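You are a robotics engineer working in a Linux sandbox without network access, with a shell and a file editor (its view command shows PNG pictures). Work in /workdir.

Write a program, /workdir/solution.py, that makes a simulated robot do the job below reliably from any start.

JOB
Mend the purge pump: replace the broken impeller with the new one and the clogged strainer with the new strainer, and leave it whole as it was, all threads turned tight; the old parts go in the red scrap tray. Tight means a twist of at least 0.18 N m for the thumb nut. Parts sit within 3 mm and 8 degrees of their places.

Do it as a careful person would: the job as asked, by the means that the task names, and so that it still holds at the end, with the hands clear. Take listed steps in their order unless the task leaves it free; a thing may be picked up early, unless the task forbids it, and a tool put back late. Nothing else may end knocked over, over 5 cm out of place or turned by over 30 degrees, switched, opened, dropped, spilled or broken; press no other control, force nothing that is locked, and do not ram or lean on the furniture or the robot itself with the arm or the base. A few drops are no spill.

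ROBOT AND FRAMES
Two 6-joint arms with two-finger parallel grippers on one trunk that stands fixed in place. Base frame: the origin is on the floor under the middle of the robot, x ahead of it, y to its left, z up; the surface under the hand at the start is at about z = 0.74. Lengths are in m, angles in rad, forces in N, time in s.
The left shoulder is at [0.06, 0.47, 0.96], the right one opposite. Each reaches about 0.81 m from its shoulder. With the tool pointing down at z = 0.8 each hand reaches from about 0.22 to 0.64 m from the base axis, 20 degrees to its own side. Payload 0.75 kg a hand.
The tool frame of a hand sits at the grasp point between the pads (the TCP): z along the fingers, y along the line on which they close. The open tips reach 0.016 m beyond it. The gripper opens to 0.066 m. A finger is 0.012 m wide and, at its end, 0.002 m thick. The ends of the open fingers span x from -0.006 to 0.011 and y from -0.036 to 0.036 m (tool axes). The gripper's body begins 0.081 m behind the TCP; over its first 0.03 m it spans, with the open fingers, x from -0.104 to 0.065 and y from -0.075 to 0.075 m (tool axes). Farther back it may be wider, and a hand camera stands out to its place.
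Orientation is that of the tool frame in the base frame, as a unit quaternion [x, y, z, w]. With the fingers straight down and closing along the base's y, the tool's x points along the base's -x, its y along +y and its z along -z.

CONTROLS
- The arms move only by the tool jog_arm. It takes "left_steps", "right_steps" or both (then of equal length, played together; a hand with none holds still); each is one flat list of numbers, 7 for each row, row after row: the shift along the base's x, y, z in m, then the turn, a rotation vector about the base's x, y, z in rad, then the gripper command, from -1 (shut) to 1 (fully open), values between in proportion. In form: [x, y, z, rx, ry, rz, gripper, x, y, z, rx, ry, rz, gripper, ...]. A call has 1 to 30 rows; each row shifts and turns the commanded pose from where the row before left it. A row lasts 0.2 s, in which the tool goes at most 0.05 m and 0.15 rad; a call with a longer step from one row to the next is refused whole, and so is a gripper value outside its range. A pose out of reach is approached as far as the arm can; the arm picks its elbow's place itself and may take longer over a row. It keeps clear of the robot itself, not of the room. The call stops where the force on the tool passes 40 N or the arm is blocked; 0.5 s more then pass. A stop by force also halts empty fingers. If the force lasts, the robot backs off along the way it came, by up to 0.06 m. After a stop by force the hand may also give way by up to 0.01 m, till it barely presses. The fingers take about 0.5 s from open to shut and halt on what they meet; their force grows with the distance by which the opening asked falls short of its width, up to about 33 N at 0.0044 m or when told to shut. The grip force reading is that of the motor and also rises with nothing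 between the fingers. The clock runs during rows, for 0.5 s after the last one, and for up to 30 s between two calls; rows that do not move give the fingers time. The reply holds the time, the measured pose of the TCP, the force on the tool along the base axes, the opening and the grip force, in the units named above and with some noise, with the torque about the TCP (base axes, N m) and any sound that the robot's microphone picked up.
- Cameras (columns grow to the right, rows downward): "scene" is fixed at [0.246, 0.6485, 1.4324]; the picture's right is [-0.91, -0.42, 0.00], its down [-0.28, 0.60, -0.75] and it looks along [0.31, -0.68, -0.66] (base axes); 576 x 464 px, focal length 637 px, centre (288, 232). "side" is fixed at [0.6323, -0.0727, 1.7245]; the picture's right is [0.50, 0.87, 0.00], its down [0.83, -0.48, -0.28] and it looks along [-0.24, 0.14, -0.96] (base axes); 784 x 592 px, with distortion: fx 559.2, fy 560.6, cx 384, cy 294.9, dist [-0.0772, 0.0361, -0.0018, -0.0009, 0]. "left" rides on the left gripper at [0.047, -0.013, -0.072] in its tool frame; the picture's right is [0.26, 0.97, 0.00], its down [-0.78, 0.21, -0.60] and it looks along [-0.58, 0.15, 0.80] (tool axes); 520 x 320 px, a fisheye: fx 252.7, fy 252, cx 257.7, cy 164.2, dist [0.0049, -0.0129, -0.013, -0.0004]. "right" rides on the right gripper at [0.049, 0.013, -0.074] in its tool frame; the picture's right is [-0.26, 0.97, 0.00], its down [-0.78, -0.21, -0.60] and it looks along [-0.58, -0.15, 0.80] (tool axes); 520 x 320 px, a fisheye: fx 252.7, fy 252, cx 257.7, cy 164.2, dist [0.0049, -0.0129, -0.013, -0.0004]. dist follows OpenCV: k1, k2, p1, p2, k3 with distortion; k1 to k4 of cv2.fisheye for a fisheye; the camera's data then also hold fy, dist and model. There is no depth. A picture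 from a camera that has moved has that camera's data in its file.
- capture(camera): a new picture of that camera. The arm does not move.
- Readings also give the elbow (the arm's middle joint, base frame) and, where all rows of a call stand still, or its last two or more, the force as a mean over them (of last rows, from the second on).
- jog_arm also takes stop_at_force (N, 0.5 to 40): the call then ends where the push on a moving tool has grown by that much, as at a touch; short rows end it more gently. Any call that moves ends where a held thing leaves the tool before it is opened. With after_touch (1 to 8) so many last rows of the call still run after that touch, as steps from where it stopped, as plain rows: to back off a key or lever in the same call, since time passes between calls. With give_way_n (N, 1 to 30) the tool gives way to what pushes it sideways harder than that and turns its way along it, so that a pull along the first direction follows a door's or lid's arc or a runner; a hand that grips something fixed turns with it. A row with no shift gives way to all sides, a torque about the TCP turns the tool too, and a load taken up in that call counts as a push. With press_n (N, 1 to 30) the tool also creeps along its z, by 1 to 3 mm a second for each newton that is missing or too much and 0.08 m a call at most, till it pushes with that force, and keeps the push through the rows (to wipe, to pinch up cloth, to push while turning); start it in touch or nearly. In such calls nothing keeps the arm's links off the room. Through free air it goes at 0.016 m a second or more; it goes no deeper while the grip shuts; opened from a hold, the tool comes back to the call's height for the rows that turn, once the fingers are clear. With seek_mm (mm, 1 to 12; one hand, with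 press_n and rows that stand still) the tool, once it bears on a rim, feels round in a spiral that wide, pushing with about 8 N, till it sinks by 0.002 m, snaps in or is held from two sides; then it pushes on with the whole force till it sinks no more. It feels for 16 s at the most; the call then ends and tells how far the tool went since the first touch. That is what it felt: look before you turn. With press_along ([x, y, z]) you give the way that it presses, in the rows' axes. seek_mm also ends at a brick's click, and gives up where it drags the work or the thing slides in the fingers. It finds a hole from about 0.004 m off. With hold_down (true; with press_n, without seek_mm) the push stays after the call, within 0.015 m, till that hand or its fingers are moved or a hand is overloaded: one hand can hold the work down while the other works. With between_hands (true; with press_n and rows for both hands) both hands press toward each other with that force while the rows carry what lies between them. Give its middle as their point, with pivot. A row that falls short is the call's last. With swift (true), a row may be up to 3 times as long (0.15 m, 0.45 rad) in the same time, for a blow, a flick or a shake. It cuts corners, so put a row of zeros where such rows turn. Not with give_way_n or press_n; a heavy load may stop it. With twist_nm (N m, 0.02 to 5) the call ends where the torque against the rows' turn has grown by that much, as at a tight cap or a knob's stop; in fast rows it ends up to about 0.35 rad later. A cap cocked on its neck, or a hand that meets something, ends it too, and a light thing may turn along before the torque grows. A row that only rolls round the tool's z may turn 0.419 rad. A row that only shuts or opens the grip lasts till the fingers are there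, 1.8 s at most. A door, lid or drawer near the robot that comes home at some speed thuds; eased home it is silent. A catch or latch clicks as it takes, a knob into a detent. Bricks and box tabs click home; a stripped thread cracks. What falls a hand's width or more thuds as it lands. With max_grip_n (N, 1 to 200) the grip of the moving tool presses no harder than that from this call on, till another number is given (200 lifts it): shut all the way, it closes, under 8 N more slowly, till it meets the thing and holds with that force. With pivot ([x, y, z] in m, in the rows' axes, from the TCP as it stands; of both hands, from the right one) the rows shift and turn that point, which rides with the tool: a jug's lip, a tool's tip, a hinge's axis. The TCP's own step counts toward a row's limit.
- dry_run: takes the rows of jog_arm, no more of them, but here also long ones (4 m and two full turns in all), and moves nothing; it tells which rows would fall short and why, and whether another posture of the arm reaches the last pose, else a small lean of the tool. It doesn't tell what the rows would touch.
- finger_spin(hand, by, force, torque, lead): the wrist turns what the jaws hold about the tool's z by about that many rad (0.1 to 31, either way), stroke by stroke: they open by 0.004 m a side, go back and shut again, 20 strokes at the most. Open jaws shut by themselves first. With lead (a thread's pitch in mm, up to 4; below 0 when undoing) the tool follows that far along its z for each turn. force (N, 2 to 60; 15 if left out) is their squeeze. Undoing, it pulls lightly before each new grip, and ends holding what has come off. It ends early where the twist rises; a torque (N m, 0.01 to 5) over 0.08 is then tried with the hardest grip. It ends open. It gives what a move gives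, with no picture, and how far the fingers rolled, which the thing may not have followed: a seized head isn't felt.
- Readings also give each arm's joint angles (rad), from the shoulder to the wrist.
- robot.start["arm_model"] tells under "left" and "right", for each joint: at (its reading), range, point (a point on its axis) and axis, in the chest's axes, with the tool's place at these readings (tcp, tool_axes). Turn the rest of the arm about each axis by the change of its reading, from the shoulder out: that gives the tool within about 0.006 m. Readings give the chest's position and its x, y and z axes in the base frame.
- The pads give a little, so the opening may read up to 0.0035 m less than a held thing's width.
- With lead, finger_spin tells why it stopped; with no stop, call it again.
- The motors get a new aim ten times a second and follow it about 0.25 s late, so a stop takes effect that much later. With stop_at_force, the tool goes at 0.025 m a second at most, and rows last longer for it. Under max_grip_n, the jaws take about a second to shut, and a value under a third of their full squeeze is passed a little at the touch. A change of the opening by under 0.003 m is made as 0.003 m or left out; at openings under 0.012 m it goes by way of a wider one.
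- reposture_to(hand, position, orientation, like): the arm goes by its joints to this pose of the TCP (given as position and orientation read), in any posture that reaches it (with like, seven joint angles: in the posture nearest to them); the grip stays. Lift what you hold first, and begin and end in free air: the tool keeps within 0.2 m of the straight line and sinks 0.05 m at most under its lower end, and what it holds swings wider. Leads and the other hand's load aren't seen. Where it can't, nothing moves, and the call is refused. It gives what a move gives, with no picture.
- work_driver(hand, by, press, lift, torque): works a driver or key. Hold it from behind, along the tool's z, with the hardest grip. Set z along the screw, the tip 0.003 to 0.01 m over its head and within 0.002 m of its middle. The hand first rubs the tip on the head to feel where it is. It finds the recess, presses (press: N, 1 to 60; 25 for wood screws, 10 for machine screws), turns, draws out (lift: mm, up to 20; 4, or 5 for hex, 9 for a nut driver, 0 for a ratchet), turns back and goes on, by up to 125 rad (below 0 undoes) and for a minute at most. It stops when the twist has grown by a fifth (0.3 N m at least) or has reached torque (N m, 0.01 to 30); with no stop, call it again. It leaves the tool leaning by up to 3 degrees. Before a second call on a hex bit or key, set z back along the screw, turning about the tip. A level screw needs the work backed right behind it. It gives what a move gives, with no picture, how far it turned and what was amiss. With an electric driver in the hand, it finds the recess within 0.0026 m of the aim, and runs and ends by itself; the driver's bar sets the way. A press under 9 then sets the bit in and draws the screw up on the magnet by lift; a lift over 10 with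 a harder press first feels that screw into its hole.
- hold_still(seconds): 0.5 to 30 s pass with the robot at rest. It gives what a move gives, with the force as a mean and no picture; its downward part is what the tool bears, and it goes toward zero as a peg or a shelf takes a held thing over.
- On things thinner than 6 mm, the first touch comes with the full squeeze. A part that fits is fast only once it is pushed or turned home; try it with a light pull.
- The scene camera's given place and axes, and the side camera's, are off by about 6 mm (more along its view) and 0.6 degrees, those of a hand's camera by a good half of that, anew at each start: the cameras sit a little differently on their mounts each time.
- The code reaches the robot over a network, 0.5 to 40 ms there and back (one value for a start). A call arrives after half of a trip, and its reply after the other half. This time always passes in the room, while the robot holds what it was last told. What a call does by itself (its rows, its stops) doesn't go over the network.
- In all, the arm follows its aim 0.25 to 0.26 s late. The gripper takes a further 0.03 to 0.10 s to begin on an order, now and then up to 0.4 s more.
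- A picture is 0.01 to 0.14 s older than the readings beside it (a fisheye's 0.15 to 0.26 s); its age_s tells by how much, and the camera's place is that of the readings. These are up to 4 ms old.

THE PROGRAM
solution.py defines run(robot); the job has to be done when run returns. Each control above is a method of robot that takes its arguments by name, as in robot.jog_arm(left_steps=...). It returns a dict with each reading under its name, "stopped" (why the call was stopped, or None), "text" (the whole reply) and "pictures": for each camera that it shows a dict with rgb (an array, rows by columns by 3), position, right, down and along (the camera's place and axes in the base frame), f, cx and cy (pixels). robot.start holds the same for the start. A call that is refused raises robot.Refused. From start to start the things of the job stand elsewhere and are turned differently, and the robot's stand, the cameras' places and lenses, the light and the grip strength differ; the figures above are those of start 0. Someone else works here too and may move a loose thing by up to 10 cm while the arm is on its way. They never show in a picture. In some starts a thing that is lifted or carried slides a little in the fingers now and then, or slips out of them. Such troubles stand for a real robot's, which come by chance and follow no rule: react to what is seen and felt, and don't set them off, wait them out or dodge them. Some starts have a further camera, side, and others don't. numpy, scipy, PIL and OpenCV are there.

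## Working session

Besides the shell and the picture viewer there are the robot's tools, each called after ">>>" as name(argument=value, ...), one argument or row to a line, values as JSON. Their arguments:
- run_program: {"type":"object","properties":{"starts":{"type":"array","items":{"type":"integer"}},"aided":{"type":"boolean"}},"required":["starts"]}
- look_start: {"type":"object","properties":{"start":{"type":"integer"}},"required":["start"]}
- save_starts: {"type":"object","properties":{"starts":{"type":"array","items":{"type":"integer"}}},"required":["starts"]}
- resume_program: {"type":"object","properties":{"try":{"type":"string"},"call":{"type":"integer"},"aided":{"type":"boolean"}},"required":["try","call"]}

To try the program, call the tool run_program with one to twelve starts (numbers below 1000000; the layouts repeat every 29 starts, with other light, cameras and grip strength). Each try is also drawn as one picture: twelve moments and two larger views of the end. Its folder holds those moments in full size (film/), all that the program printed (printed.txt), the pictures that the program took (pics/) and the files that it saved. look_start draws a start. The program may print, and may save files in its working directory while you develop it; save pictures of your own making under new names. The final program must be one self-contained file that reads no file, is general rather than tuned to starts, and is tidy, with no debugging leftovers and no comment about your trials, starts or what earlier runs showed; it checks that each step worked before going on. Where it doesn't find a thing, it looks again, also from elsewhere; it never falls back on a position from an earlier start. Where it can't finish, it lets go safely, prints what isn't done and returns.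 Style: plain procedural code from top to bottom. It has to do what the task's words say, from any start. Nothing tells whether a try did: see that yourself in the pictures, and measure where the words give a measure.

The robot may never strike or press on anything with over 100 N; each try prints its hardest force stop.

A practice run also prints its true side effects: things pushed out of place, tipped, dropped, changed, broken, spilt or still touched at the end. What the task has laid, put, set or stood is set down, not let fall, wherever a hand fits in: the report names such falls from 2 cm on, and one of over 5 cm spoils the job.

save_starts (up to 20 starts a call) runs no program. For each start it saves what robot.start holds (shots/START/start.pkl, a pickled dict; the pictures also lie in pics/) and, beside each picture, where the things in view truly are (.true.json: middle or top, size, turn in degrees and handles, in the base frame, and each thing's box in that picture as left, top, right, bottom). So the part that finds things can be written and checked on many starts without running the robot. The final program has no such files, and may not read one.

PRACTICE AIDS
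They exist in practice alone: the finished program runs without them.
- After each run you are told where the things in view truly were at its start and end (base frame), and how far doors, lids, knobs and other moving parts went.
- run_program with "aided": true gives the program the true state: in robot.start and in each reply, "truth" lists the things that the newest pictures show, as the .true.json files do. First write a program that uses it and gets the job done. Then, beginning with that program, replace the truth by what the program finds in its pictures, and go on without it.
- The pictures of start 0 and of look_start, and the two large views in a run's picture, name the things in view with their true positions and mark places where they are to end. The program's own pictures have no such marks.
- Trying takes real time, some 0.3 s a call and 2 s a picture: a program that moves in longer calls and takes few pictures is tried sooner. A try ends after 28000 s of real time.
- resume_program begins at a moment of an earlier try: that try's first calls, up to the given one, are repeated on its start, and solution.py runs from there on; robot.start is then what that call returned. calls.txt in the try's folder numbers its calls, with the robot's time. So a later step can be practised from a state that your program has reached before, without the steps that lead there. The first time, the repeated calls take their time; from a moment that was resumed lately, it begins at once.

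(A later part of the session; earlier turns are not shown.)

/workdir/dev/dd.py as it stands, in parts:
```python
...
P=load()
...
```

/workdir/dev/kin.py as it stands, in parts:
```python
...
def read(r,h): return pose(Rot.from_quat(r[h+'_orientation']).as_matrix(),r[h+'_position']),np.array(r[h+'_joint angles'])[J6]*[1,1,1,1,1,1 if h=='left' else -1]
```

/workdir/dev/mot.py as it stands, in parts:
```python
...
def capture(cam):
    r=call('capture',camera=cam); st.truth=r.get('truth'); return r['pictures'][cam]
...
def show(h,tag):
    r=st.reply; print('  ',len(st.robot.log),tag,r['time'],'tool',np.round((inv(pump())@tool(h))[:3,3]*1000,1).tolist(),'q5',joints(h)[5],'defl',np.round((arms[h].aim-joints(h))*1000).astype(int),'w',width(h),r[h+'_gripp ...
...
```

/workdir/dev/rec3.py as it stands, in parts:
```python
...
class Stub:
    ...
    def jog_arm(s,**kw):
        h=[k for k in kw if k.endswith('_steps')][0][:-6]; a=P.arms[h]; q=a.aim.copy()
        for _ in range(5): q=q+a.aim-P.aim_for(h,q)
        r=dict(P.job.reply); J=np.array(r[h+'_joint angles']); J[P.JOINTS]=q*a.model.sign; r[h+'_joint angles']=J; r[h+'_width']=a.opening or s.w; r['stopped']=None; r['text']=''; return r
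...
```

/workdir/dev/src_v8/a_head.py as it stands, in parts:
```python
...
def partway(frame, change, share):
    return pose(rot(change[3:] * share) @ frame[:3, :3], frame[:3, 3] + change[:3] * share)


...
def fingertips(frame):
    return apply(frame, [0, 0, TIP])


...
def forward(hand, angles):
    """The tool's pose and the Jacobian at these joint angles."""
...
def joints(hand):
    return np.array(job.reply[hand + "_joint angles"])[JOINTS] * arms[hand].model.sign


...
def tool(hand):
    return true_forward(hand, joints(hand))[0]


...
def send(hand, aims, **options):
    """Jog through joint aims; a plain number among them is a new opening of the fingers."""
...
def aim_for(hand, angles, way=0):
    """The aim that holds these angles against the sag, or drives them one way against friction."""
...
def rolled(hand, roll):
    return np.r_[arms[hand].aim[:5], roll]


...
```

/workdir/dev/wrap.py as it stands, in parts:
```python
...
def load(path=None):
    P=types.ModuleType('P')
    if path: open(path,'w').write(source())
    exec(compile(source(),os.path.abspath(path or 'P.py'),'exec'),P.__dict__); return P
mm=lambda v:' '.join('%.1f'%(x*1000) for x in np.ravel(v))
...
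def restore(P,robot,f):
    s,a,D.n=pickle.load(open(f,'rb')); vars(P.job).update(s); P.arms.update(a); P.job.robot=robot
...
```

```bash
cd /workdir; awk 'NR>=470{printf "%s%s ", ($4=="capture"?"C":sprintf("%.1f",$2-t)), ($1%23==13?"\n":"")} {t=$2}' runs/028_start131/calls.txt; echo; cat > /tmp/g.py <<'E'
import pickle,glob,numpy as np,re,collections
for f in sorted(glob.glob('/workdir/runs/02[15]_*/log.pkl')):
    L,F=pickle.load(open(f,'rb'))
    for i,(n,name,kw,r) in enumerate(L[:-1]):
        h='left' if 'left_steps' in kw else 'right'
        if 'twist_nm' in kw and r[h+'_ft_torque'][2]>.4 and 'twist_nm' not in L[i+1][2]:
            print(f[14:26],[(len(x[2][h+'_steps'])//7,round(x[3]['time']-y[3]['time'],1),x[3][h+'_joint angles'][6],x[3][h+'_ft_torque'][2]) for y,x in zip(L[i-2:],L[i-1:i+2])])
E
python3 /tmp/g.py; grep -h stroke runs/021_*/out.txt | awk '$NF>0.45' | cut -c1-120
```

```text
1.5 3.5 1.5 2.7
 1.5 3.0 C 1.5 1.3 1.5 3.4 1.5 2.7 1.5 3.1 1.6 2.3 C 1.7 1.5 3.2 1.5 2.7 1.5 3.5 1.5 2.6
 C 1.6 1.3 1.5 2.6 0.7 0.7 0.7 0.7 0.7 1.8 0.7 1.9 0.7 1.1 3.0 C 1.5 C 1.5 2.2 C 1.4
 1.1 C 1.8 0.7 0.8 1.8 0.7 1.9 0.7 1.2 2.3 C 1.5 C 1.4 2.1 C 1.5 1.1 1.1 C 1.7 0.7
 0.7 0.7 1.4 0.7 1.9 0.7 1.1 2.3 C 1.5 C 2.4 C 1.5 C 1.8 0.7 0.7 1.7 0.8 1.9 0.7 1.1
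 2.1 C 1.5 C 1.5 1.1 1.1 1.1 1.2 2.1 C 1.5 1.1 1.1 1.1 1.1 1.1 C 1.6 1.3 0.7 0.7 1.6
 0.7 1.9 0.7 1.2 2.1 C 1.5 C 1.5 1.2 1.1 1.2 1.2 2.3 C 1.5 1.1 1.1 C 1.9 0.9 0.7 1.3
 0.7 2.0 0.7 1.1 2.1 C 1.5 C 1.4 1.2 1.1 1.1 1.1 2.1 C 1.5 1.1 1.1 C 1.8 0.7 0.7 1.8
 0.7 1.9 4.1 0.7 1.2 1.5 
021_start100 [(1, 0.9, -0.494, 0.1), (1, 0.7, -0.752, 0.43), (5, 1.6, 0.204, -0.01)]
021_start101 [(1, 0.7, -0.438, 0.31), (1, 0.7, -0.33, 0.41), (6, 1.9, -1.539, 0.01)]
021_start102 [(1, 0.7, 0.154, 0.28), (1, 0.7, 0.047, 0.42), (4, 1.6, 0.407, -0.02)]
021_start102 [(1, 0.7, -0.874, 0.33), (1, 0.7, -0.761, 0.42), (5, 1.8, -1.843, -0.04)]
021_start103 [(1, 0.7, -1.695, 0.29), (1, 0.9, -1.81, 0.41), (6, 2.0, -0.244, 0.0)]
021_start103 [(1, 0.7, -0.794, 0.35), (1, 0.7, -0.698, 0.57), (4, 1.6, -1.176, -0.01)]
021_start104 [(1, 0.7, -0.162, 0.12), (1, 0.8, -0.431, 0.45), (4, 1.5, 0.23, 0.0)]
021_start104 [(1, 0.8, -1.309, 0.32), (1, 0.7, -1.201, 0.43), (4, 1.8, -1.806, 0.03)]
021_start105 [(1, 0.7, -1.752, 0.3), (1, 0.7, -1.864, 0.47), (7, 2.1, -0.243, -0.01)]
021_start105 [(1, 0.7, -0.012, 0.1), (1, 0.7, 0.251, 0.46), (6, 2.0, -1.124, -0.06)]
021_start107 [(1, 0.8, -1.319, 0.34), (1, 0.7, -1.211, 0.46), (4, 1.6, -1.578, 0.04)]
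021_start108 [(1, 0.7, -0.607, 0.31), (1, 0.7, -0.496, 0.47), (5, 1.8, -1.637, -0.03)]
021_start110 [(1, 0.7, 0.155, 0.32), (1, 0.8, 0.047, 0.41), (4, 1.3, 0.777, -0.03)]
025_start113 [(1, 0.7, 0.155, 0.35), (1, 0.8, 0.044, 0.45), (5, 1.5, 0.824, -0.01)]
025_start202 [(1, 0.7, -1.473, 0.36), (1, 0.7, -1.36, 0.46), (4, 1.6, -1.847, -0.05)]
025_start204 [(1, 0.7, 0.391, 0.31), (1, 0.7, 0.279, 0.42), (5, 1.6, 1.063, 0.0)]
025_start204 [(1, 0.7, -1.382, 0.35), (1, 0.8, -1.272, 0.45), (5, 2.5, -2.365, -0.02)]
025_start3/l [(1, 0.8, -0.045, 0.32), (1, 0.8, -0.155, 0.45), (4, 1.5, 0.574, -0.01)]
  642 stroke tip 70.1 2.4 83.6 defl 3 2 -2 9 -14 -67 w 23.0 Fz 1.7 M 0.57
  566 stroke tip -66.3 0.3 86.1 defl 0 2 7 1 -9 -56 w 24.4 Fz 0.8 M 0.47
  673 stroke tip 66.5 0.0 83.3 defl -2 -2 1 5 -3 -50 w 24.4 Fz -0.3 M 0.46
  645 stroke tip 66.6 0.3 84.0 defl 0 1 0 3 -2 -51 w 24.6 Fz 1.2 M 0.46
  629 stroke tip 65.2 0.3 86.0 defl -2 2 0 2 1 -56 w 24.4 Fz 1.3 M 0.47
```

```bash
cat > /workdir/solution.py <<'E'
import numpy as np
from scipy.spatial.transform import Rotation
def run(robot):
    S={'r':robot.start}
    def go(tag,rows,**k):
        z=Rotation.from_quat(S['r']['left_orientation']).as_matrix()[:,2]
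        t=S['r']['time']; r=S['r']=robot.jog_arm(left_steps=np.ravel([[0,0,0,*(-z*a),g] for a,g in rows]).tolist(),**k)
        print(tag,'%.1fs'%(r['time']-t),r['left_joint angles'][6],r['left_position'],r['left_ft_torque'][2],r['left_width'],[l[55:] for l in r['text'].split('\n') if 'reach' in l])
        return r['left_joint angles'][6]
    O=0.03
    for mode in ('plain','unwind','plain','unwind','sep'):
        print(mode); q0=go('grip',[(0,O),(0,-1)])
        go('t',[(-.3,-1)],twist_nm=.8); q=go('t',[(-.12,-1)],twist_nm=.8); w=q-(q0-.42); print('wound %.3f'%w)
        if mode=='plain': q=go('open',[(0,O),(.21,O),(.21,O),(0,O)])
        elif mode=='unwind': q=go('open',[(w,-1),(0,O),(.42-w,O),(0,O)])
        else: go('unw',[(w,-1)]); q=go('open',[(0,O),(.42-w,O),(0,O)])
        if abs(q-q0)>.1: go('back',[(q0-q,O),(0,O)])
E
```

```text
(no output)
```

>>> resume_program(
  try="028_start131",
  call=611,
)

```text
start 131: the program ran to its end; ended at 936 s after 21 calls; force stops 0; side effects: none; picture: runs/031_start131/film.png
truly, at the start (base frame, m): purge pump body middle [0.445, -0.004, 0.793], turned -81.0 degrees; new impeller middle [0.586, 0.155, 0.762], turned 8.0 degrees; new strainer middle [0.362, 0.158, 0.763], turned 98.0 degrees; pump cover middle [0.445, -0.004, 0.826], turned -81.0 degrees; thumb nut middle [0.435, 0.061, 0.832], turned -81.0 degrees; thumb nut middle [0.455, -0.07, 0.832], turned -81.0 degrees; red scrap tray top [0.55, -0.255, 0.753], turned -90.0 degrees; purge pump parts board middle [0.48, -0.02, 0.744], turned -90.0 degrees; red scrap tray middle [0.55, -0.255, 0.761], turned -90.0 degrees; folded teal t-shirt middle [0.423, -0.458, 0.771], turned -89.0 degrees; folded teal t-shirt middle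 [0.417, -0.452, 0.75], turned -91.0 degrees; red long-sleeved top middle [0.55, 0.398, 0.768], its own corners (two of the hem, then the upper outer ends) [[0.563, 0.314, 0.744], [0.519, 0.323, 0.741], [0.477, 0.402, 0.755], [0.548, 0.458, 0.755]], the middle of its top edge [0.469, 0.419, 0.753], 15% lying open
truly, at the end (base frame, m): purge pump body middle [0.42, -0.018, 0.793], turned -82.0 degrees; pump cover middle [0.42, -0.017, 0.826], turned -82.0 degrees; thumb nut middle [0.41, 0.048, 0.832], turned 9.0 degrees; thumb nut middle [0.355, -0.139, 0.758], turned -17.0 degrees; broken impeller middle [0.554, -0.232, 0.766], turned -100.0 degrees; clogged strainer middle [0.559, -0.282, 0.767], turned -106.0 degrees; red scrap tray top [0.553, -0.26, 0.753], turned -90.0 degrees; purge pump parts board middle [0.482, -0.025, 0.744], turned -90.0 degrees; folded teal t-shirt middle [0.423, -0.458, 0.771], turned -89.0 degrees; folded teal t-shirt middle [0.417, -0.452, 0.75], turned -91.0 degrees; red scrap tray middle [0.553, -0.26, 0.761], turned -90.0 degrees; red long-sleeved top middle [0.55, 0.398, 0.768], its own corners (two of the hem, then the upper outer ends) [[0.563, 0.314, 0.744], [0.519, 0.323, 0.741], [0.477, 0.402, 0.755], [0.548, 0.458, 0.755]], the middle of its top edge [0.469, 0.419, 0.753], 15% lying open; yellow t-shirt middle [0.644, -0.445, 0.769], its own corners (two of the hem, then the upper outer ends) [[0.692, -0.465, 0.742], [0.626, -0.459, 0.741], [0.558, -0.465, 0.741], [0.709, -0.407, 0.741]], the middle of its top edge [0.589, -0.43, 0.762], 20% lying open
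plain
grip 1.1s 0.052 [0.4056, 0.0567, 0.8486] 0.09 0.024 []
t 0.7s -0.171 [0.4082, 0.0587, 0.8489] 0.68 0.0234 []
t 0.9s -0.349 [0.4094, 0.0606, 0.8487] 0.23 0.0219 []
wound 0.019
open 2.4s 0.049 [0.4052, 0.0538, 0.8484] 0.02 0.0339 []
unwind
grip 1.1s 0.059 [0.4078, 0.0561, 0.8485] 0.03 0.0237 []
t 0.7s -0.164 [0.4082, 0.0587, 0.8486] 0.78 0.0231 []
t 0.7s -0.342 [0.4102, 0.0607, 0.8489] 0.23 0.0219 []
wound 0.019
open 1.6s 0.058 [0.406, 0.053, 0.8504] 0.0 0.0339 []
plain
grip 1.1s 0.056 [0.4083, 0.0556, 0.8508] -0.03 0.0237 []
t 0.7s -0.229 [0.4085, 0.0593, 0.851] 0.16 0.0216 []
t 0.7s -0.344 [0.4097, 0.0598, 0.8511] 0.18 0.0201 []
wound 0.020
open 2.3s 0.063 [0.4049, 0.0529, 0.8515] 0.03 0.0342 []
unwind
grip 1.2s 0.063 [0.4073, 0.055, 0.8521] -0.02 0.0228 []
t 0.7s -0.236 [0.408, 0.0584, 0.8522] 0.05 0.0201 []
t 0.7s -0.346 [0.4087, 0.0594, 0.8523] 0.16 0.0189 []
wound 0.011
open 1.3s 0.056 [0.4062, 0.0532, 0.8527] 0.01 0.0336 []
sep
grip 1.1s 0.056 [0.4073, 0.0542, 0.8533] -0.08 0.0228 []
t 0.7s -0.236 [0.4077, 0.0583, 0.8528] -0.01 0.0192 []
t 0.7s -0.344 [0.4081, 0.0595, 0.853] 0.14 0.018 []
wound 0.020
unw 0.7s -0.342 [0.4081, 0.0595, 0.853] 0.04 0.018 []
open 2.0s 0.065 [0.4061, 0.0524, 0.8557] 0.0 0.0339 []
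```

```bash
cd /workdir; python3 - <<'E'
s=open('solution.py').read()
s=s.replace("go('t',[(-.3,-1)],twist_nm=.8); q=go('t',[(-.12,-1)],twist_nm=.8)","q=go('t',[(-.2,-1)],twist_nm=.8)").replace('.42','.2').replace('.21','.1')
open('solution.py','w').write(s)
E
```

```text
(no output)
```

>>> resume_program(
  try="028_start131",
  call=611,
)

```text
start 131: the program ran to its end; ended at 933 s after 16 calls; force stops 0; side effects: none; picture: runs/032_start131/film.png
truly, at the start (base frame, m): purge pump body middle [0.445, -0.004, 0.793], turned -81.0 degrees; new impeller middle [0.586, 0.155, 0.762], turned 8.0 degrees; new strainer middle [0.362, 0.158, 0.763], turned 98.0 degrees; pump cover middle [0.445, -0.004, 0.826], turned -81.0 degrees; thumb nut middle [0.435, 0.061, 0.832], turned -81.0 degrees; thumb nut middle [0.455, -0.07, 0.832], turned -81.0 degrees; red scrap tray top [0.55, -0.255, 0.753], turned -90.0 degrees; purge pump parts board middle [0.48, -0.02, 0.744], turned -90.0 degrees; red scrap tray middle [0.55, -0.255, 0.761], turned -90.0 degrees; folded teal t-shirt middle [0.423, -0.458, 0.771], turned -89.0 degrees; folded teal t-shirt middle [0.417, -0.452, 0.75], turned -91.0 degrees; red long-sleeved top middle [0.55, 0.398, 0.768], its own corners (two of the hem, then the upper outer ends) [[0.563, 0.314, 0.744], [0.519, 0.323, 0.741], [0.477, 0.402, 0.755], [0.548, 0.458, 0.755]], the middle of its top edge [0.469, 0.419, 0.753], 15% lying open
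truly, at the end (base frame, m): purge pump body middle [0.418, -0.015, 0.793], turned -81.0 degrees; pump cover middle [0.419, -0.014, 0.826], turned -80.0 degrees; thumb nut middle [0.407, 0.05, 0.832], turned 20.0 degrees; thumb nut middle [0.355, -0.136, 0.758], turned -18.0 degrees; broken impeller middle [0.554, -0.23, 0.766], turned -100.0 degrees; clogged strainer middle [0.558, -0.28, 0.767], turned -106.0 degrees; red scrap tray top [0.552, -0.258, 0.753], turned -90.0 degrees; purge pump parts board middle [0.482, -0.023, 0.744], turned -90.0 degrees; folded teal t-shirt middle [0.423, -0.458, 0.771], turned -89.0 degrees; folded teal t-shirt middle [0.417, -0.452, 0.75], turned -91.0 degrees; red scrap tray middle [0.552, -0.258, 0.761], turned -90.0 degrees; red long-sleeved top middle [0.55, 0.398, 0.768], its own corners (two of the hem, then the upper outer ends) [[0.563, 0.314, 0.744], [0.519, 0.323, 0.741], [0.477, 0.402, 0.755], [0.548, 0.458, 0.755]], the middle of its top edge [0.469, 0.419, 0.753], 15% lying open; yellow t-shirt middle [0.644, -0.445, 0.769], its own corners (two of the hem, then the upper outer ends) [[0.692, -0.465, 0.742], [0.626, -0.459, 0.741], [0.558, -0.465, 0.741], [0.709, -0.407, 0.741]], the middle of its top edge [0.589, -0.43, 0.762], 20% lying open
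plain
grip 1.1s 0.052 [0.4056, 0.0567, 0.8486] 0.09 0.024 []
t 0.7s -0.124 [0.4057, 0.0588, 0.8489] 0.19 0.0225 []
wound 0.024
open 2.4s 0.056 [0.4058, 0.0535, 0.851] 0.03 0.0336 []
unwind
grip 1.1s 0.056 [0.4071, 0.0544, 0.8514] -0.04 0.0243 []
t 0.7s -0.106 [0.407, 0.0548, 0.8515] 0.33 0.0243 []
wound 0.038
open 1.5s 0.056 [0.4071, 0.0526, 0.8519] 0.03 0.0342 []
plain
grip 1.1s 0.054 [0.4078, 0.0531, 0.8518] -0.01 0.0243 []
t 1.0s -0.101 [0.4077, 0.0533, 0.8518] 0.36 0.0243 []
wound 0.045
open 2.1s 0.051 [0.4074, 0.053, 0.8523] -0.02 0.0342 []
unwind
grip 1.1s 0.051 [0.4077, 0.0532, 0.8523] -0.04 0.0243 []
t 0.7s -0.106 [0.4072, 0.0537, 0.8522] 0.38 0.0243 []
wound 0.043
open 1.5s 0.056 [0.4069, 0.0528, 0.853] 0.01 0.0342 []
sep
grip 1.2s 0.054 [0.4074, 0.0532, 0.853] -0.07 0.0243 []
t 0.9s -0.103 [0.4074, 0.0533, 0.8529] 0.39 0.0243 []
wound 0.043
unw 0.7s -0.105 [0.4074, 0.0533, 0.8529] 0.0 0.0243 []
open 2.1s 0.052 [0.4065, 0.0525, 0.8534] 0.02 0.0342 []
```

```bash
cd /workdir; python3 - <<'E'
s=open('solution.py').read()
s=s.replace("for mode in ('plain','unwind','plain','unwind','sep'):","for mode,A in (('plain',.2),('plain',.27),('unwind',.27),('plain',.33),('unwind',.33),('plain',.4),('unwind',.4)):").replace('(-.2,','(-A,').replace('q0-.2)','q0-A)').replace('(.1,O)','(A/2,O)').replace('.2-w','A-w')
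open('solution.py','w').write(s)
E
```

```text
(no output)
```

>>> resume_program(
  try="028_start131",
  call=611,
)

```text
start 131: the program ran to its end; ended at 940 s after 21 calls; force stops 0; side effects: none; picture: runs/033_start131/film.png
truly, at the start (base frame, m): purge pump body middle [0.445, -0.004, 0.793], turned -81.0 degrees; new impeller middle [0.586, 0.155, 0.762], turned 8.0 degrees; new strainer middle [0.362, 0.158, 0.763], turned 98.0 degrees; pump cover middle [0.445, -0.004, 0.826], turned -81.0 degrees; thumb nut middle [0.435, 0.061, 0.832], turned -81.0 degrees; thumb nut middle [0.455, -0.07, 0.832], turned -81.0 degrees; red scrap tray top [0.55, -0.255, 0.753], turned -90.0 degrees; purge pump parts board middle [0.48, -0.02, 0.744], turned -90.0 degrees; red scrap tray middle [0.55, -0.255, 0.761], turned -90.0 degrees; folded teal t-shirt middle [0.423, -0.458, 0.771], turned -89.0 degrees; folded teal t-shirt middle [0.417, -0.452, 0.75], turned -91.0 degrees; red long-sleeved top middle [0.55, 0.398, 0.768], its own corners (two of the hem, then the upper outer ends) [[0.563, 0.314, 0.744], [0.519, 0.323, 0.741], [0.477, 0.402, 0.755], [0.548, 0.458, 0.755]], the middle of its top edge [0.469, 0.419, 0.753], 15% lying open
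truly, at the end (base frame, m): purge pump body middle [0.418, -0.015, 0.793], turned -80.0 degrees; pump cover middle [0.419, -0.014, 0.826], turned -80.0 degrees; thumb nut middle [0.407, 0.05, 0.832], turned 20.0 degrees; thumb nut middle [0.355, -0.136, 0.758], turned -18.0 degrees; broken impeller middle [0.554, -0.23, 0.766], turned -100.0 degrees; clogged strainer middle [0.558, -0.28, 0.767], turned -106.0 degrees; red scrap tray top [0.552, -0.258, 0.753], turned -90.0 degrees; purge pump parts board middle [0.482, -0.023, 0.744], turned -90.0 degrees; folded teal t-shirt middle [0.423, -0.458, 0.771], turned -89.0 degrees; folded teal t-shirt middle [0.417, -0.452, 0.75], turned -91.0 degrees; red scrap tray middle [0.552, -0.258, 0.761], turned -90.0 degrees; red long-sleeved top middle [0.55, 0.398, 0.768], its own corners (two of the hem, then the upper outer ends) [[0.563, 0.314, 0.744], [0.519, 0.323, 0.741], [0.477, 0.402, 0.755], [0.548, 0.458, 0.755]], the middle of its top edge [0.469, 0.419, 0.753], 15% lying open; yellow t-shirt middle [0.644, -0.445, 0.769], its own corners (two of the hem, then the upper outer ends) [[0.692, -0.465, 0.742], [0.626, -0.459, 0.741], [0.558, -0.465, 0.741], [0.709, -0.407, 0.741]], the middle of its top edge [0.589, -0.43, 0.762], 20% lying open
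plain
grip 1.1s 0.052 [0.4056, 0.0567, 0.8486] 0.09 0.024 []
t 0.7s -0.124 [0.4057, 0.0588, 0.8489] 0.19 0.0225 []
wound 0.024
open 2.4s 0.056 [0.4058, 0.0535, 0.851] 0.03 0.0336 []
plain
grip 1.1s 0.056 [0.4071, 0.0544, 0.8514] -0.04 0.0243 []
t 0.7s -0.183 [0.4068, 0.0556, 0.8517] 0.27 0.0243 []
wound 0.031
open 2.4s 0.051 [0.4066, 0.0519, 0.853] -0.03 0.0339 []
unwind
grip 1.1s 0.054 [0.4076, 0.0529, 0.8532] -0.08 0.0243 []
t 0.7s -0.161 [0.4076, 0.0532, 0.8532] 0.43 0.0246 []
wound 0.055
open 1.3s 0.051 [0.4071, 0.0533, 0.8534] -0.02 0.0345 []
plain
grip 1.1s 0.049 [0.4072, 0.0533, 0.8535] -0.03 0.0243 []
t 0.7s -0.234 [0.4071, 0.0543, 0.8535] 0.37 0.0246 []
wound 0.047
open 2.2s 0.054 [0.4067, 0.0526, 0.8549] -0.01 0.0345 []
unwind
grip 1.1s 0.056 [0.4072, 0.0529, 0.8549] -0.07 0.0243 []
t 0.7s -0.222 [0.4076, 0.0532, 0.8548] 0.46 0.0246 []
wound 0.052
open 1.5s 0.056 [0.4071, 0.0523, 0.8546] 0.02 0.0345 []
plain
grip 1.1s 0.058 [0.4075, 0.0527, 0.8545] 0.01 0.0243 []
t 0.7s -0.33 [0.407, 0.0553, 0.8546] 0.12 0.0243 []
wound 0.012
open 2.4s 0.061 [0.4071, 0.0528, 0.8553] 0.04 0.0342 []
unwind
grip 1.1s 0.061 [0.4073, 0.0527, 0.8553] 0.03 0.0243 []
t 0.7s -0.318 [0.4074, 0.0548, 0.8553] 0.14 0.0246 []
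wound 0.021
open 1.5s 0.059 [0.4072, 0.0519, 0.8553] -0.01 0.0342 []
```

```bash
cd /workdir; awk 'NR>=120&&NR<=345{printf "%s%s ", ($4=="capture"?"C"$1:sprintf("%.1f",$2-t)), ($1%25==0?"\n":"")} {t=$2}' runs/028_start130/calls.txt; echo; ls runs/028_start130/pics | grep png | tr '\n' ' ' | cut -c1-1500
```

```text
1.5 2.6 1.5 2.8 1.5 1.4
 C126 1.5 2.0 1.9 C130 5.7 3.2 C133 1.7 1.3 0.8 1.0 1.5 C139 2.4 2.7 6.0 C143 1.6 C145 1.5 2.0 C148 1.5 2.4
 1.6 3.4 1.5 2.8 1.5 1.4 C157 1.7 2.5 1.6 3.6 1.5 3.6 1.6 2.7 1.6 2.2 C168 3.2 1.5 2.8 1.5 2.8 1.5 2.8
 1.5 1.6 C178 1.6 2.2 1.5 3.0 1.7 2.2 1.5 2.8 1.5 1.4 C189 1.6 1.1 2.6 1.5 2.8 1.5 2.6 1.5 2.8 1.5 1.4
 C201 1.6 2.8 1.5 3.0 1.6 2.7 1.5 2.6 1.6 1.5 C212 1.7 1.1 2.5 0.8 0.9 1.8 0.7 1.2 1.5 C222 2.0 C224 1.5
 C226 2.3 C228 1.5 1.2 2.5 2.6 0.8 1.8 1.7 0.8 1.1 1.6 C239 1.5 C241 2.5 C243 2.6 2.2 0.7 1.4 1.7 0.8 1.1
 2.2 C252 1.5 C254 2.5 C256 1.3 2.3 2.2 0.7 1.0 1.9 0.8 1.1 2.2 C266 1.5 C268 2.3 C270 1.5 2.5 2.2 0.7 1.4
 1.8 0.7 1.2 2.1 C280 1.7 C282 2.5 C284 1.5 2.2 1.5 2.8 1.5 1.6 C291 1.7 0.9 2.2 1.9 2.0 C297 4.8 6.2 C300
 1.7 1.3 0.8 0.9 1.6 C306 2.1 3.6 4.0 C310 1.5 C312 2.6 C314 1.4 1.0 2.0 1.9 2.0 1.9 C321 3.8 3.4 C324 1.8
 1.4 0.7 0.9 1.6 C330 2.3 3.1 4.8 C334 1.5 C336 2.6 C338 1.3 1.9 2.0 2.0 1.9 C344 1.6 
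000_left.png 000_right.png 000_scene.png 000_side.png 005_left.png 008_left.png 010_left.png 014_right.png 017_right.png 019_right.png 023_left.png 027_left.png 029_left.png 031_left.png 036_right.png 039_right.png 041_right.png 044_right.png 046_right.png 049_right.png 053_left.png 055_left.png 058_left.png 062_right.png 068_left.png 071_left.png 074_left.png 076_left.png 079_left.png 089_left.png 102_left.png 114_left.png 126_left.png 139_left.png 154_left.png 159_left.png 163_left.png 169_left.png 174_right.png 176_right.png 179_right.png 189_right.png 201_right.png 212_right.png 225_right.png 238_right.png 250_right.png 260_right.png 262_right.png 264_right.png 267_right.png 278_right.png 280_right.png 282_right.png 292_right.png 294_right.png 296_right.png 307_right.png 309_right.png 311_right.png 321_right.png 324_right.png 326_right.png 333_right.png 339_right.png 343_right.png 349_right.png 353_left.png 355_left.png 358_left.png 365_left.png 368_left.png 374_left.png 379_right.png 381_right.png 383_right.png 389_right.png 392_right.png 395_right.png 405_left.png 407_left.png 410_left.png 418_left.png 422_left.png 424_left.png 434_left.png 440_right.png 442_right.png 444_right.png 449_right.png 452_right.png 455_right.png 464_left.png 466_left.png 468_left.png 472_left.png 475_left.png 477_left.png 483_left.png 488_left.png 490_left.png 493_left.png 496_left.png 499_left.png 502_left.png 512_left.png 514_left.png 522_left.png 530_left.png 532_left.png 534_left.png 536_
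```

View /workdir/runs/028_start130/film.png

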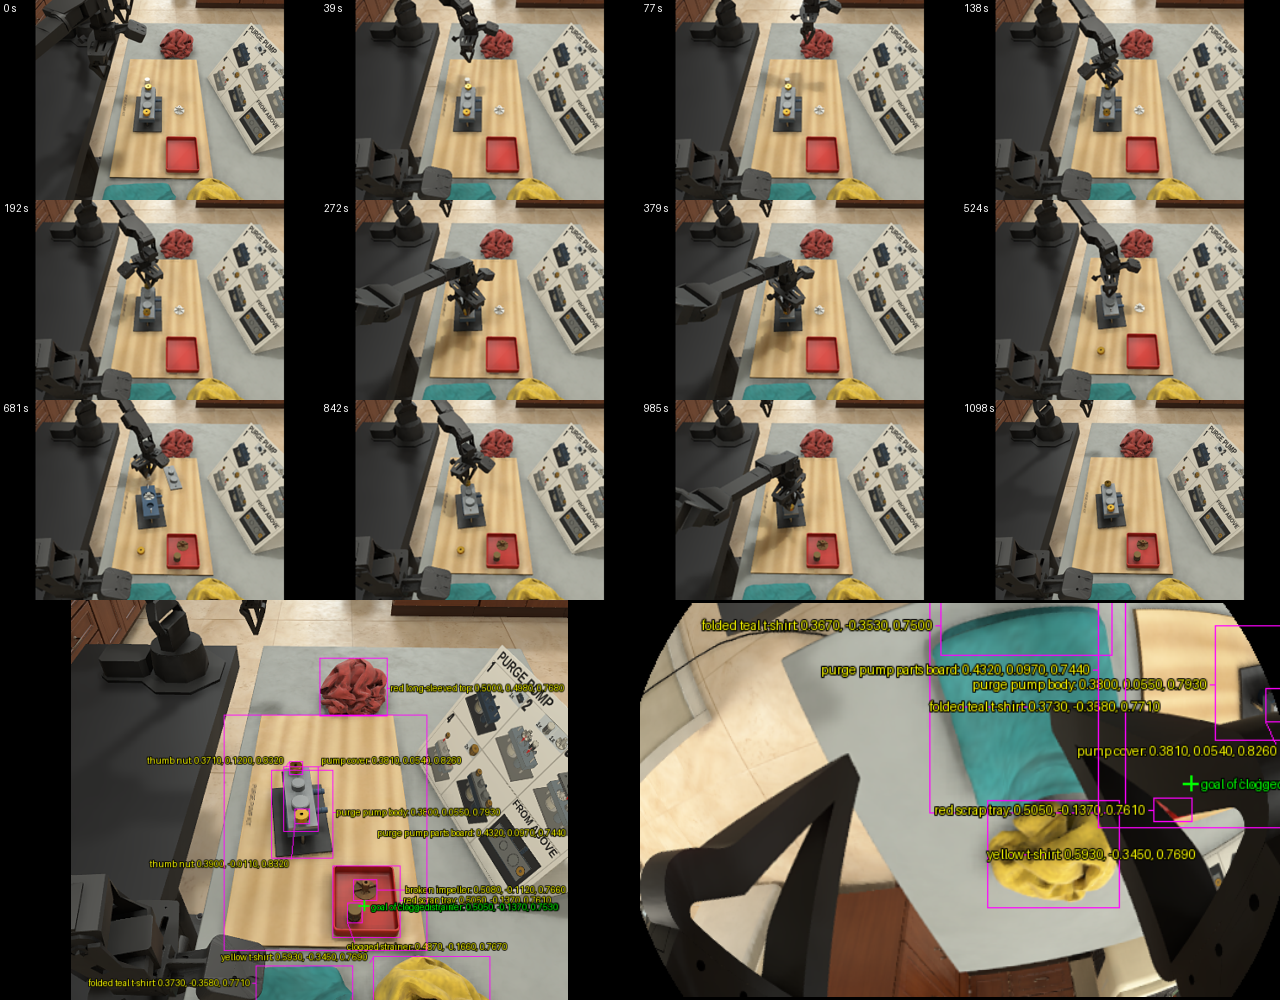

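```bash
cd /workdir; cat > /tmp/s.py <<'E'
import sys,cv2,numpy as np,glob
run=sys.argv[1]; ims=[]
for n in sys.argv[2:]:
    f=glob.glob(f'/workdir/runs/{run}/pics/{int(n):03d}_*.png')[0]; im=cv2.imread(f)[60:290,110:410]; im=cv2.resize((255*(im/255.)**.75).astype(np.uint8),None,fx=1.3,fy=1.3); cv2.putText(im,n,(3,15),0,.5,(0,255,0),1); ims.append(im)
ims+=[0*ims[0]]*(-len(ims)%4); cv2.imwrite('/workdir/dev/show.png',np.vstack([np.hstack(ims[i:i+4]) for i in range(0,len(ims),4)]))
E
python3 /tmp/s.py 028_start130 179 212 238 250 264 267 282 296 311 326 333 339; awk 'NR>=430&&NR<=510{printf "%s%s ", ($4=="capture"?"C"$1:sprintf("%.1f",$2-t)), ($1%25==0?"\n":"")} {t=$2}' runs/028_start130/calls.txt; ls runs/028_start130/pics | grep png | awk -F_ '$1>480&&$1<580{printf "%s ",$1}'
```

```text
1.6 1.1 1.2 1.0 C434 1.2 0.7 1.8 3.8 C439 1.4 C441 1.4 2.1 C444 1.1 1.8 C447 2.4 2.8 C450
 2.4 C452 1.6 1.2 1.1 1.6 1.1 1.2 1.1 1.2 1.2 C462 2.6 C464 1.6 1.1 1.4 1.1 1.2 1.1 1.2 C472 0.9 0.8 0.9
 1.8 0.7 1.2 1.5 C480 2.0 C482 1.5 C484 2.5 C486 1.3 1.9 2.0 2.0 1.9 C492 1.5 1.8 C495 2.5 C497 1.6 1.2 1.5
 1.2 1.1 1.2 1.2 0.9 C506 1.6 1.0 1.6 3.3 483 488 490 493 496 499 502 512 514 522 530 532 534 536 543 546 548 557 562 564 567 570 574 576 
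```

View /workdir/dev/show.png

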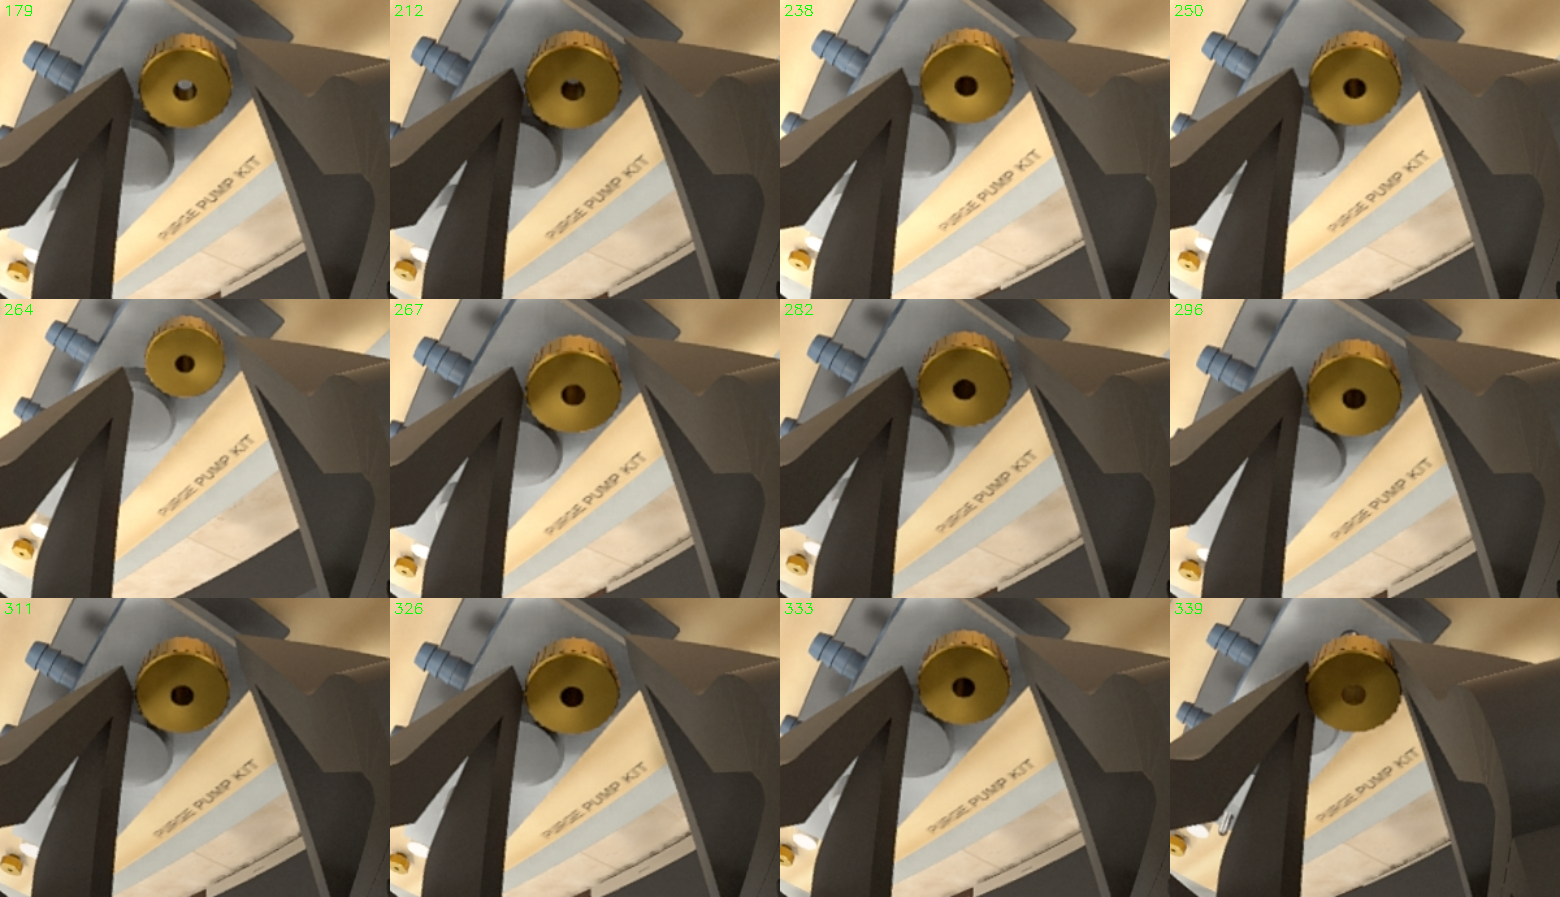

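```bash
cd /workdir/dev; cat > /tmp/st.py <<'E'
import sys; sys.path.insert(0,'/workdir/dev')
from dd import *
np.set_printoptions(precision=1,suppress=True,linewidth=170)
for f in sorted(glob.glob('/workdir/runs/02[1567]_*/log.pkl')):
    L,F=pickle.load(open(f,'rb')); S=[i for i,x in enumerate(L) if x[3]['stopped']]
    if not S: continue
    restore(P,None,f.replace('log','state_1'))
    for i in S:
        h='left' if 'left_steps' in L[i][2] else 'right'; P.job.reply=L[i][3]; P.arms[h].load=0
        q=P.joints(h); cmd=P.forward(h,P.aim_for(h,q))[0]; sag=P.gap(cmd,P.forward(h,q)[0]); E=[]
        for n,name,kw,r in L[i+1:]:
            if h+'_steps' not in kw: continue
            if r['stopped'] or len(E)>=16: break
            rows=np.reshape(kw[h+'_steps'],(-1,7))
            for row in rows: cmd=P.partway(cmd,row[:6],1)
            P.job.reply=r
            if len(rows)>3: E.append(P.gap(P.forward(h,P.aim_for(h,P.joints(h)))[0],cmd))
        print(f[14:26],L[i][0],L[i][3]['stopped'][28:50],len(E),'true-believed',np.median(E,0)*1000,'sag',sag*1000)
E
python3 /tmp/st.py
```

```text
021_start3/l 131 : the held thing left  16 true-believed [ 0.2  1.  -1.6  4.1  2.6  1.4] sag [  1.6  -2.1  12.1 -20.8 -16.5   0.1]
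025_start120 126 : the held thing left  16 true-believed [-1.   1.5 -2.9  5.7  6.2  0.4] sag [  1.8  -2.1  13.7 -21.4 -18.3  -0. ]
025_start200 265 ): the held thing left 16 true-believed [-0.5 -0.8 -2.6  0.3  2.1 -0. ] sag [  2.8   2.6  14.3  19.8 -20.9  -0. ]
025_start203 491 : the held thing left  16 true-believed [-0.5  0.4 -2.7  1.7  4.1  0.8] sag [  2.3  -1.3  14.4 -13.9 -25.3   0. ]
027_start302 240 ): the held thing left 16 true-believed [-0.6  0.5 -1.9  3.3  0.3  3.1] sag [  4.4  -1.6  10.4  -8.4 -20.5   0.7]
027_start302 558 : the held thing left  16 true-believed [-0.7  0.5 -1.9  2.8  4.7 -1.1] sag [  3.   -2.7   5.9 -12.3 -13.7   0. ]
027_start308 462 ): the force on the to 16 true-believed [ -1.6   2.4   0.5  -0.4  -3.1 -14.5] sag [  3.2   2.7  11.3  16.2 -19.1  -0.8]
```

```bash
cd /workdir/dev; cat > /tmp/st2.py <<'E'
import sys; sys.path.insert(0,'/workdir/dev')
from dd import *
np.set_printoptions(precision=1,suppress=True,linewidth=190)
R=[]
for f in sorted(glob.glob('/workdir/runs/02[157]_*/log.pkl')):
    L,F=pickle.load(open(f,'rb')); restore(P,None,f.replace('log','state_1'))
    for i,(n,name,kw,r) in enumerate(L):
        if 'twist_nm' in kw and 'twist_nm' not in L[i-1][2]:
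            h='left' if 'left_steps' in kw else 'right'; T=[]
            for j in (i-2,i-1,i): P.job.reply=L[j][3]; T.append(P.tool(h))
            rows=np.reshape(kw[h+'_steps'],(-1,7)); first='twist_nm' not in L[i-2][2]
            d=(P.fingertips(T[1])-P.fingertips(T[0]))@T[1][:3,:3]; e=(P.fingertips(T[2])-P.fingertips(T[1]))@T[2][:3,:3]
            R.append([int(f.split('start')[1].split('/')[0]),n,h=='left',rows[:,5].sum(),first,L[i-1][3][h+'_width']*1000,r[h+'_width']*1000,*d[:2]*1000,*e[:2]*1000])
R=np.array(R); pickle.dump(R,open('/tmp/R.pkl','wb'))
for un in (1,0):
  for first in (1,0):
    m=((R[:,3]>0)==un)&(R[:,4]==first); print('unscrew' if un else 'screw','first' if first else 'later',m.sum())
    for k,nm in ((5,'w0'),(6,'w1'),(7,'dx'),(8,'dy'),(9,'ex'),(10,'ey')): print('   ',nm,np.percentile(R[m,k],[0,1,10,50,90,99,100]))
print(R[np.argsort(R[:,6])[:15]])
E
python3 /tmp/st2.py
```

```text
unscrew first 340
    w0 [24.2 24.2 24.3 24.7 25.1 25.2 25.2]
    w1 [24.2 24.2 24.3 24.6 25.  25.1 25.2]
    dx [-2.7 -1.7 -0.8  0.   0.8  1.5  2.2]
    dy [-1.4 -1.  -0.5  0.2  1.   1.5  2. ]
    ex [-3.2 -2.7 -1.4 -0.1  0.9  1.8  2.2]
    ey [-1.6 -1.4 -0.7  0.   1.   1.9  2.3]
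unscrew later 956
    w0 [24.1 24.2 24.3 24.8 25.1 25.1 25.2]
    w1 [ 0.  24.2 24.3 24.8 25.1 25.1 25.2]
    dx [-3.7 -2.3 -1.3 -0.1  0.7  1.7  2.4]
    dy [-3.  -2.4 -1.2 -0.2  0.7  1.5  1.9]
    ex [-4.2 -2.7 -1.5 -0.2  0.7  1.6 17.7]
    ey [-2.2 -1.5 -0.7  0.   1.1  2.   3. ]
screw first 216
    w0 [24.2 24.2 24.3 24.7 25.1 25.1 25.1]
    w1 [24.2 24.2 24.3 24.6 25.1 25.1 25.2]
    dx [-0.8 -0.8 -0.4  0.   0.5  1.1  1.5]
    dy [-1.4 -1.1 -0.5 -0.   0.5  1.3  1.4]
    ex [-1.3 -1.1 -0.4  0.4  1.4  2.2  2.7]
    ey [-1.2 -1.  -0.4  0.2  1.1  1.8  2. ]
screw later 580
    w0 [24.2 24.2 24.3 24.8 25.1 25.1 25.1]
    w1 [21.8 24.2 24.3 24.7 25.1 25.1 25.2]
    dx [-2.5 -1.8 -1.   0.1  1.3  2.   5. ]
    dy [-6.5 -2.1 -1.2 -0.2  0.8  1.6  2.3]
    ex [-2.7 -2.2 -1.1  0.   1.1  2.2  6.1]
    ey [-1.9 -1.6 -0.9 -0.   1.   1.8  2.8]
[[200.  265.    0.    1.8   0.   24.7   0.   -0.3  -0.2  17.7   2.9]
 [103.  638.    0.   -1.8   0.   25.   21.8   1.1  -0.5   6.1   2.8]
 [103.  640.    0.   -0.3   0.   24.2  23.8   5.   -6.5   2.5   0.5]
 [310.  147.    1.    1.8   0.   24.1  24.1   0.4   0.    0.3  -0.4]
 [310.  128.    1.    1.8   0.   24.1  24.1  -0.5  -0.6  -0.3   0.4]
 [310.  116.    1.    1.8   0.   24.1  24.1  -0.    0.1  -0.   -0. ]
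 [310.  354.    0.    1.8   0.   24.1  24.1  -0.8  -0.4  -0.4  -0.1]
 [310.   96.    1.    1.8   0.   24.1  24.1   1.1   0.3   0.7  -0.8]
 [310.  341.    0.    1.8   0.   24.1  24.1   0.6  -0.1  -0.2  -0. ]
 [107.  502.    1.   -1.8   0.   24.6  24.2  -0.1  -0.    0.   -0. ]
 [107.  517.    1.   -0.3   1.   24.2  24.2  -0.4   0.4   0.4  -0. ]
 [103.  479.    1.   -1.8   0.   24.2  24.2   0.2   0.4   0.3   0. ]
 [103.  588.    0.   -1.8   0.   24.2  24.2   0.3  -0.4   0.5  -0.3]
 [103.  611.    0.   -1.8   0.   24.2  24.2   0.5  -0.4   0.4   0.2]
 [103.  635.    0.   -1.8   1.   24.2  24.2  -0.2  -0.6   1.5   1. ]]
```

```bash
cat > /workdir/solution.py <<'E'
import sys; sys.path.insert(0,'/workdir/dev')
from wrap import *
def run(robot):
    P=load(); restore(P,robot,'/workdir/runs/027_start304/state_1.pkl'); h='right'; a=P.arms[h]; P.job.reply=robot.start; a.aim=P.aim_for(h,P.joints(h)); a.opening=0
    def say(t): r=P.job.reply; print(t,mm(P.fingertips(P.forward(h,P.joints(h))[0])),r[h+'_joint angles'],r[h+'_width'],r[h+'_gripper_force'],r[h+'_wrist_force'],r[h+'_ft_torque'])
    say('start'); robot.capture(camera=h); r0=a.aim[5]
    try:
        for k in range(1,5): P.send(h,[P.rolled(h,r0+.4*k)]); say('roll')
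    except P.Trouble as e: print(e); say('stop')
    robot.capture(camera=h)
E
cd /workdir; for n in 250 267 282 296 311 326; do python3 -c "
import json,glob;d=json.load(open(glob.glob('runs/028_start130/pics/${n}_*.json')[0]));print(d['position'],d['along'])"; done
```

```text
[0.412, -0.0717, 0.9292] [-0.3714, 0.4448, -0.8151]
[0.414, -0.0708, 0.9252] [-0.3882, 0.4317, -0.8142]
[0.4154, -0.0691, 0.928] [-0.3863, 0.4332, -0.8143]
[0.4217, -0.0657, 0.9262] [-0.3856, 0.4247, -0.8191]
[0.4257, -0.0587, 0.9268] [-0.4026, 0.4086, -0.8191]
[0.4293, -0.053, 0.9265] [-0.4122, 0.4011, -0.8181]
```

>>> resume_program(
  try="028_start130",
  call=231,
)

```text
start 130: the program ran to its end; ended at 410 s after 6 calls; force stops 0; side effects: pp nut1 is still touched; picture: runs/034_start130/film.png
truly, at the start (base frame, m): purge pump body middle [0.375, 0.033, 0.793], turned -89.0 degrees; new impeller middle [0.5, 0.053, 0.762], turned 20.0 degrees; new strainer middle [0.359, 0.212, 0.763], turned 86.0 degrees; pump cover middle [0.375, 0.033, 0.826], turned -89.0 degrees; thumb nut middle [0.374, 0.099, 0.832], turned -89.0 degrees; thumb nut middle [0.376, -0.033, 0.832], turned -89.0 degrees; red scrap tray top [0.503, -0.154, 0.753], turned -89.0 degrees; purge pump parts board middle [0.431, 0.08, 0.744], turned -89.0 degrees; red scrap tray middle [0.503, -0.154, 0.761], turned -89.0 degrees; folded teal t-shirt middle [0.373, -0.358, 0.771], turned -89.0 degrees; folded teal t-shirt middle [0.367, -0.353, 0.75], turned -91.0 degrees
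truly, at the end (base frame, m): purge pump body middle [0.375, 0.037, 0.793], turned -86.0 degrees; new impeller middle [0.501, 0.054, 0.762], turned 20.0 degrees; new strainer middle [0.36, 0.213, 0.763], turned 86.0 degrees; pump cover middle [0.375, 0.037, 0.826], turned -85.0 degrees; thumb nut middle [0.36, 0.296, 0.758], turned 107.0 degrees; thumb nut middle [0.38, -0.029, 0.838], turned 98.0 degrees; red scrap tray top [0.505, -0.153, 0.753], turned -89.0 degrees; purge pump parts board middle [0.432, 0.081, 0.744], turned -89.0 degrees; red scrap tray middle [0.505, -0.153, 0.761], turned -89.0 degrees; folded teal t-shirt middle [0.373, -0.358, 0.771], turned -89.0 degrees; folded teal t-shirt middle [0.367, -0.353, 0.75], turned -91.0 degrees; red long-sleeved top middle [0.5, 0.498, 0.768], its own corners (two of the hem, then the upper outer ends) [[0.513, 0.414, 0.744], [0.469, 0.423, 0.741], [0.427, 0.502, 0.755], [0.498, 0.558, 0.755]], the middle of its top edge [0.419, 0.519, 0.753], 15% lying open; yellow t-shirt middle [0.593, -0.345, 0.769], its own corners (two of the hem, then the upper outer ends) [[0.642, -0.365, 0.742], [0.576, -0.36, 0.741], [0.508, -0.365, 0.741], [0.659, -0.307, 0.741]], the middle of its top edge [0.539, -0.33, 0.762], 20% lying open; purge pump leaflet middle [0.787, 0.093, 0.873], turned -74.0 degrees
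start 380.7 -33.3 836.0 [0.942, 0.803, 0.0, 1.016, -0.012, 1.351, 0.222] 0.0247 32.9 [6.5, 8.9, 2.2] [-0.31, 0.11, -0.01]
roll 379.5 -35.0 835.5 [0.942, 0.803, 0.0, 1.018, -0.012, 1.358, -0.122] 0.025 32.7 [-1.3, -0.1, 0.5] [0.15, -0.12, -0.36]
roll 382.3 -39.0 836.4 [0.935, 0.801, 0.0, 1.019, -0.016, 1.365, -0.529] 0.0235 33.2 [-0.6, -2.2, 4.4] [-0.12, -0.14, -0.38]
roll 386.3 -42.6 836.4 [0.927, 0.801, 0.0, 1.019, -0.021, 1.367, -0.951] 0.0187 32.8 [1.4, -3.0, 1.5] [-0.18, 0.25, -0.09]
the right arm stopped in row 1 (right hand): the held thing left the tool; the commanded pose is now the measured one
stop 393.5 -44.6 837.8 [0.916, 0.801, 0.0, 1.014, -0.026, 1.361, -1.372] 0.0 25.6 [3.1, 3.7, 1.3] [-0.13, 0.12, -0.04]
```

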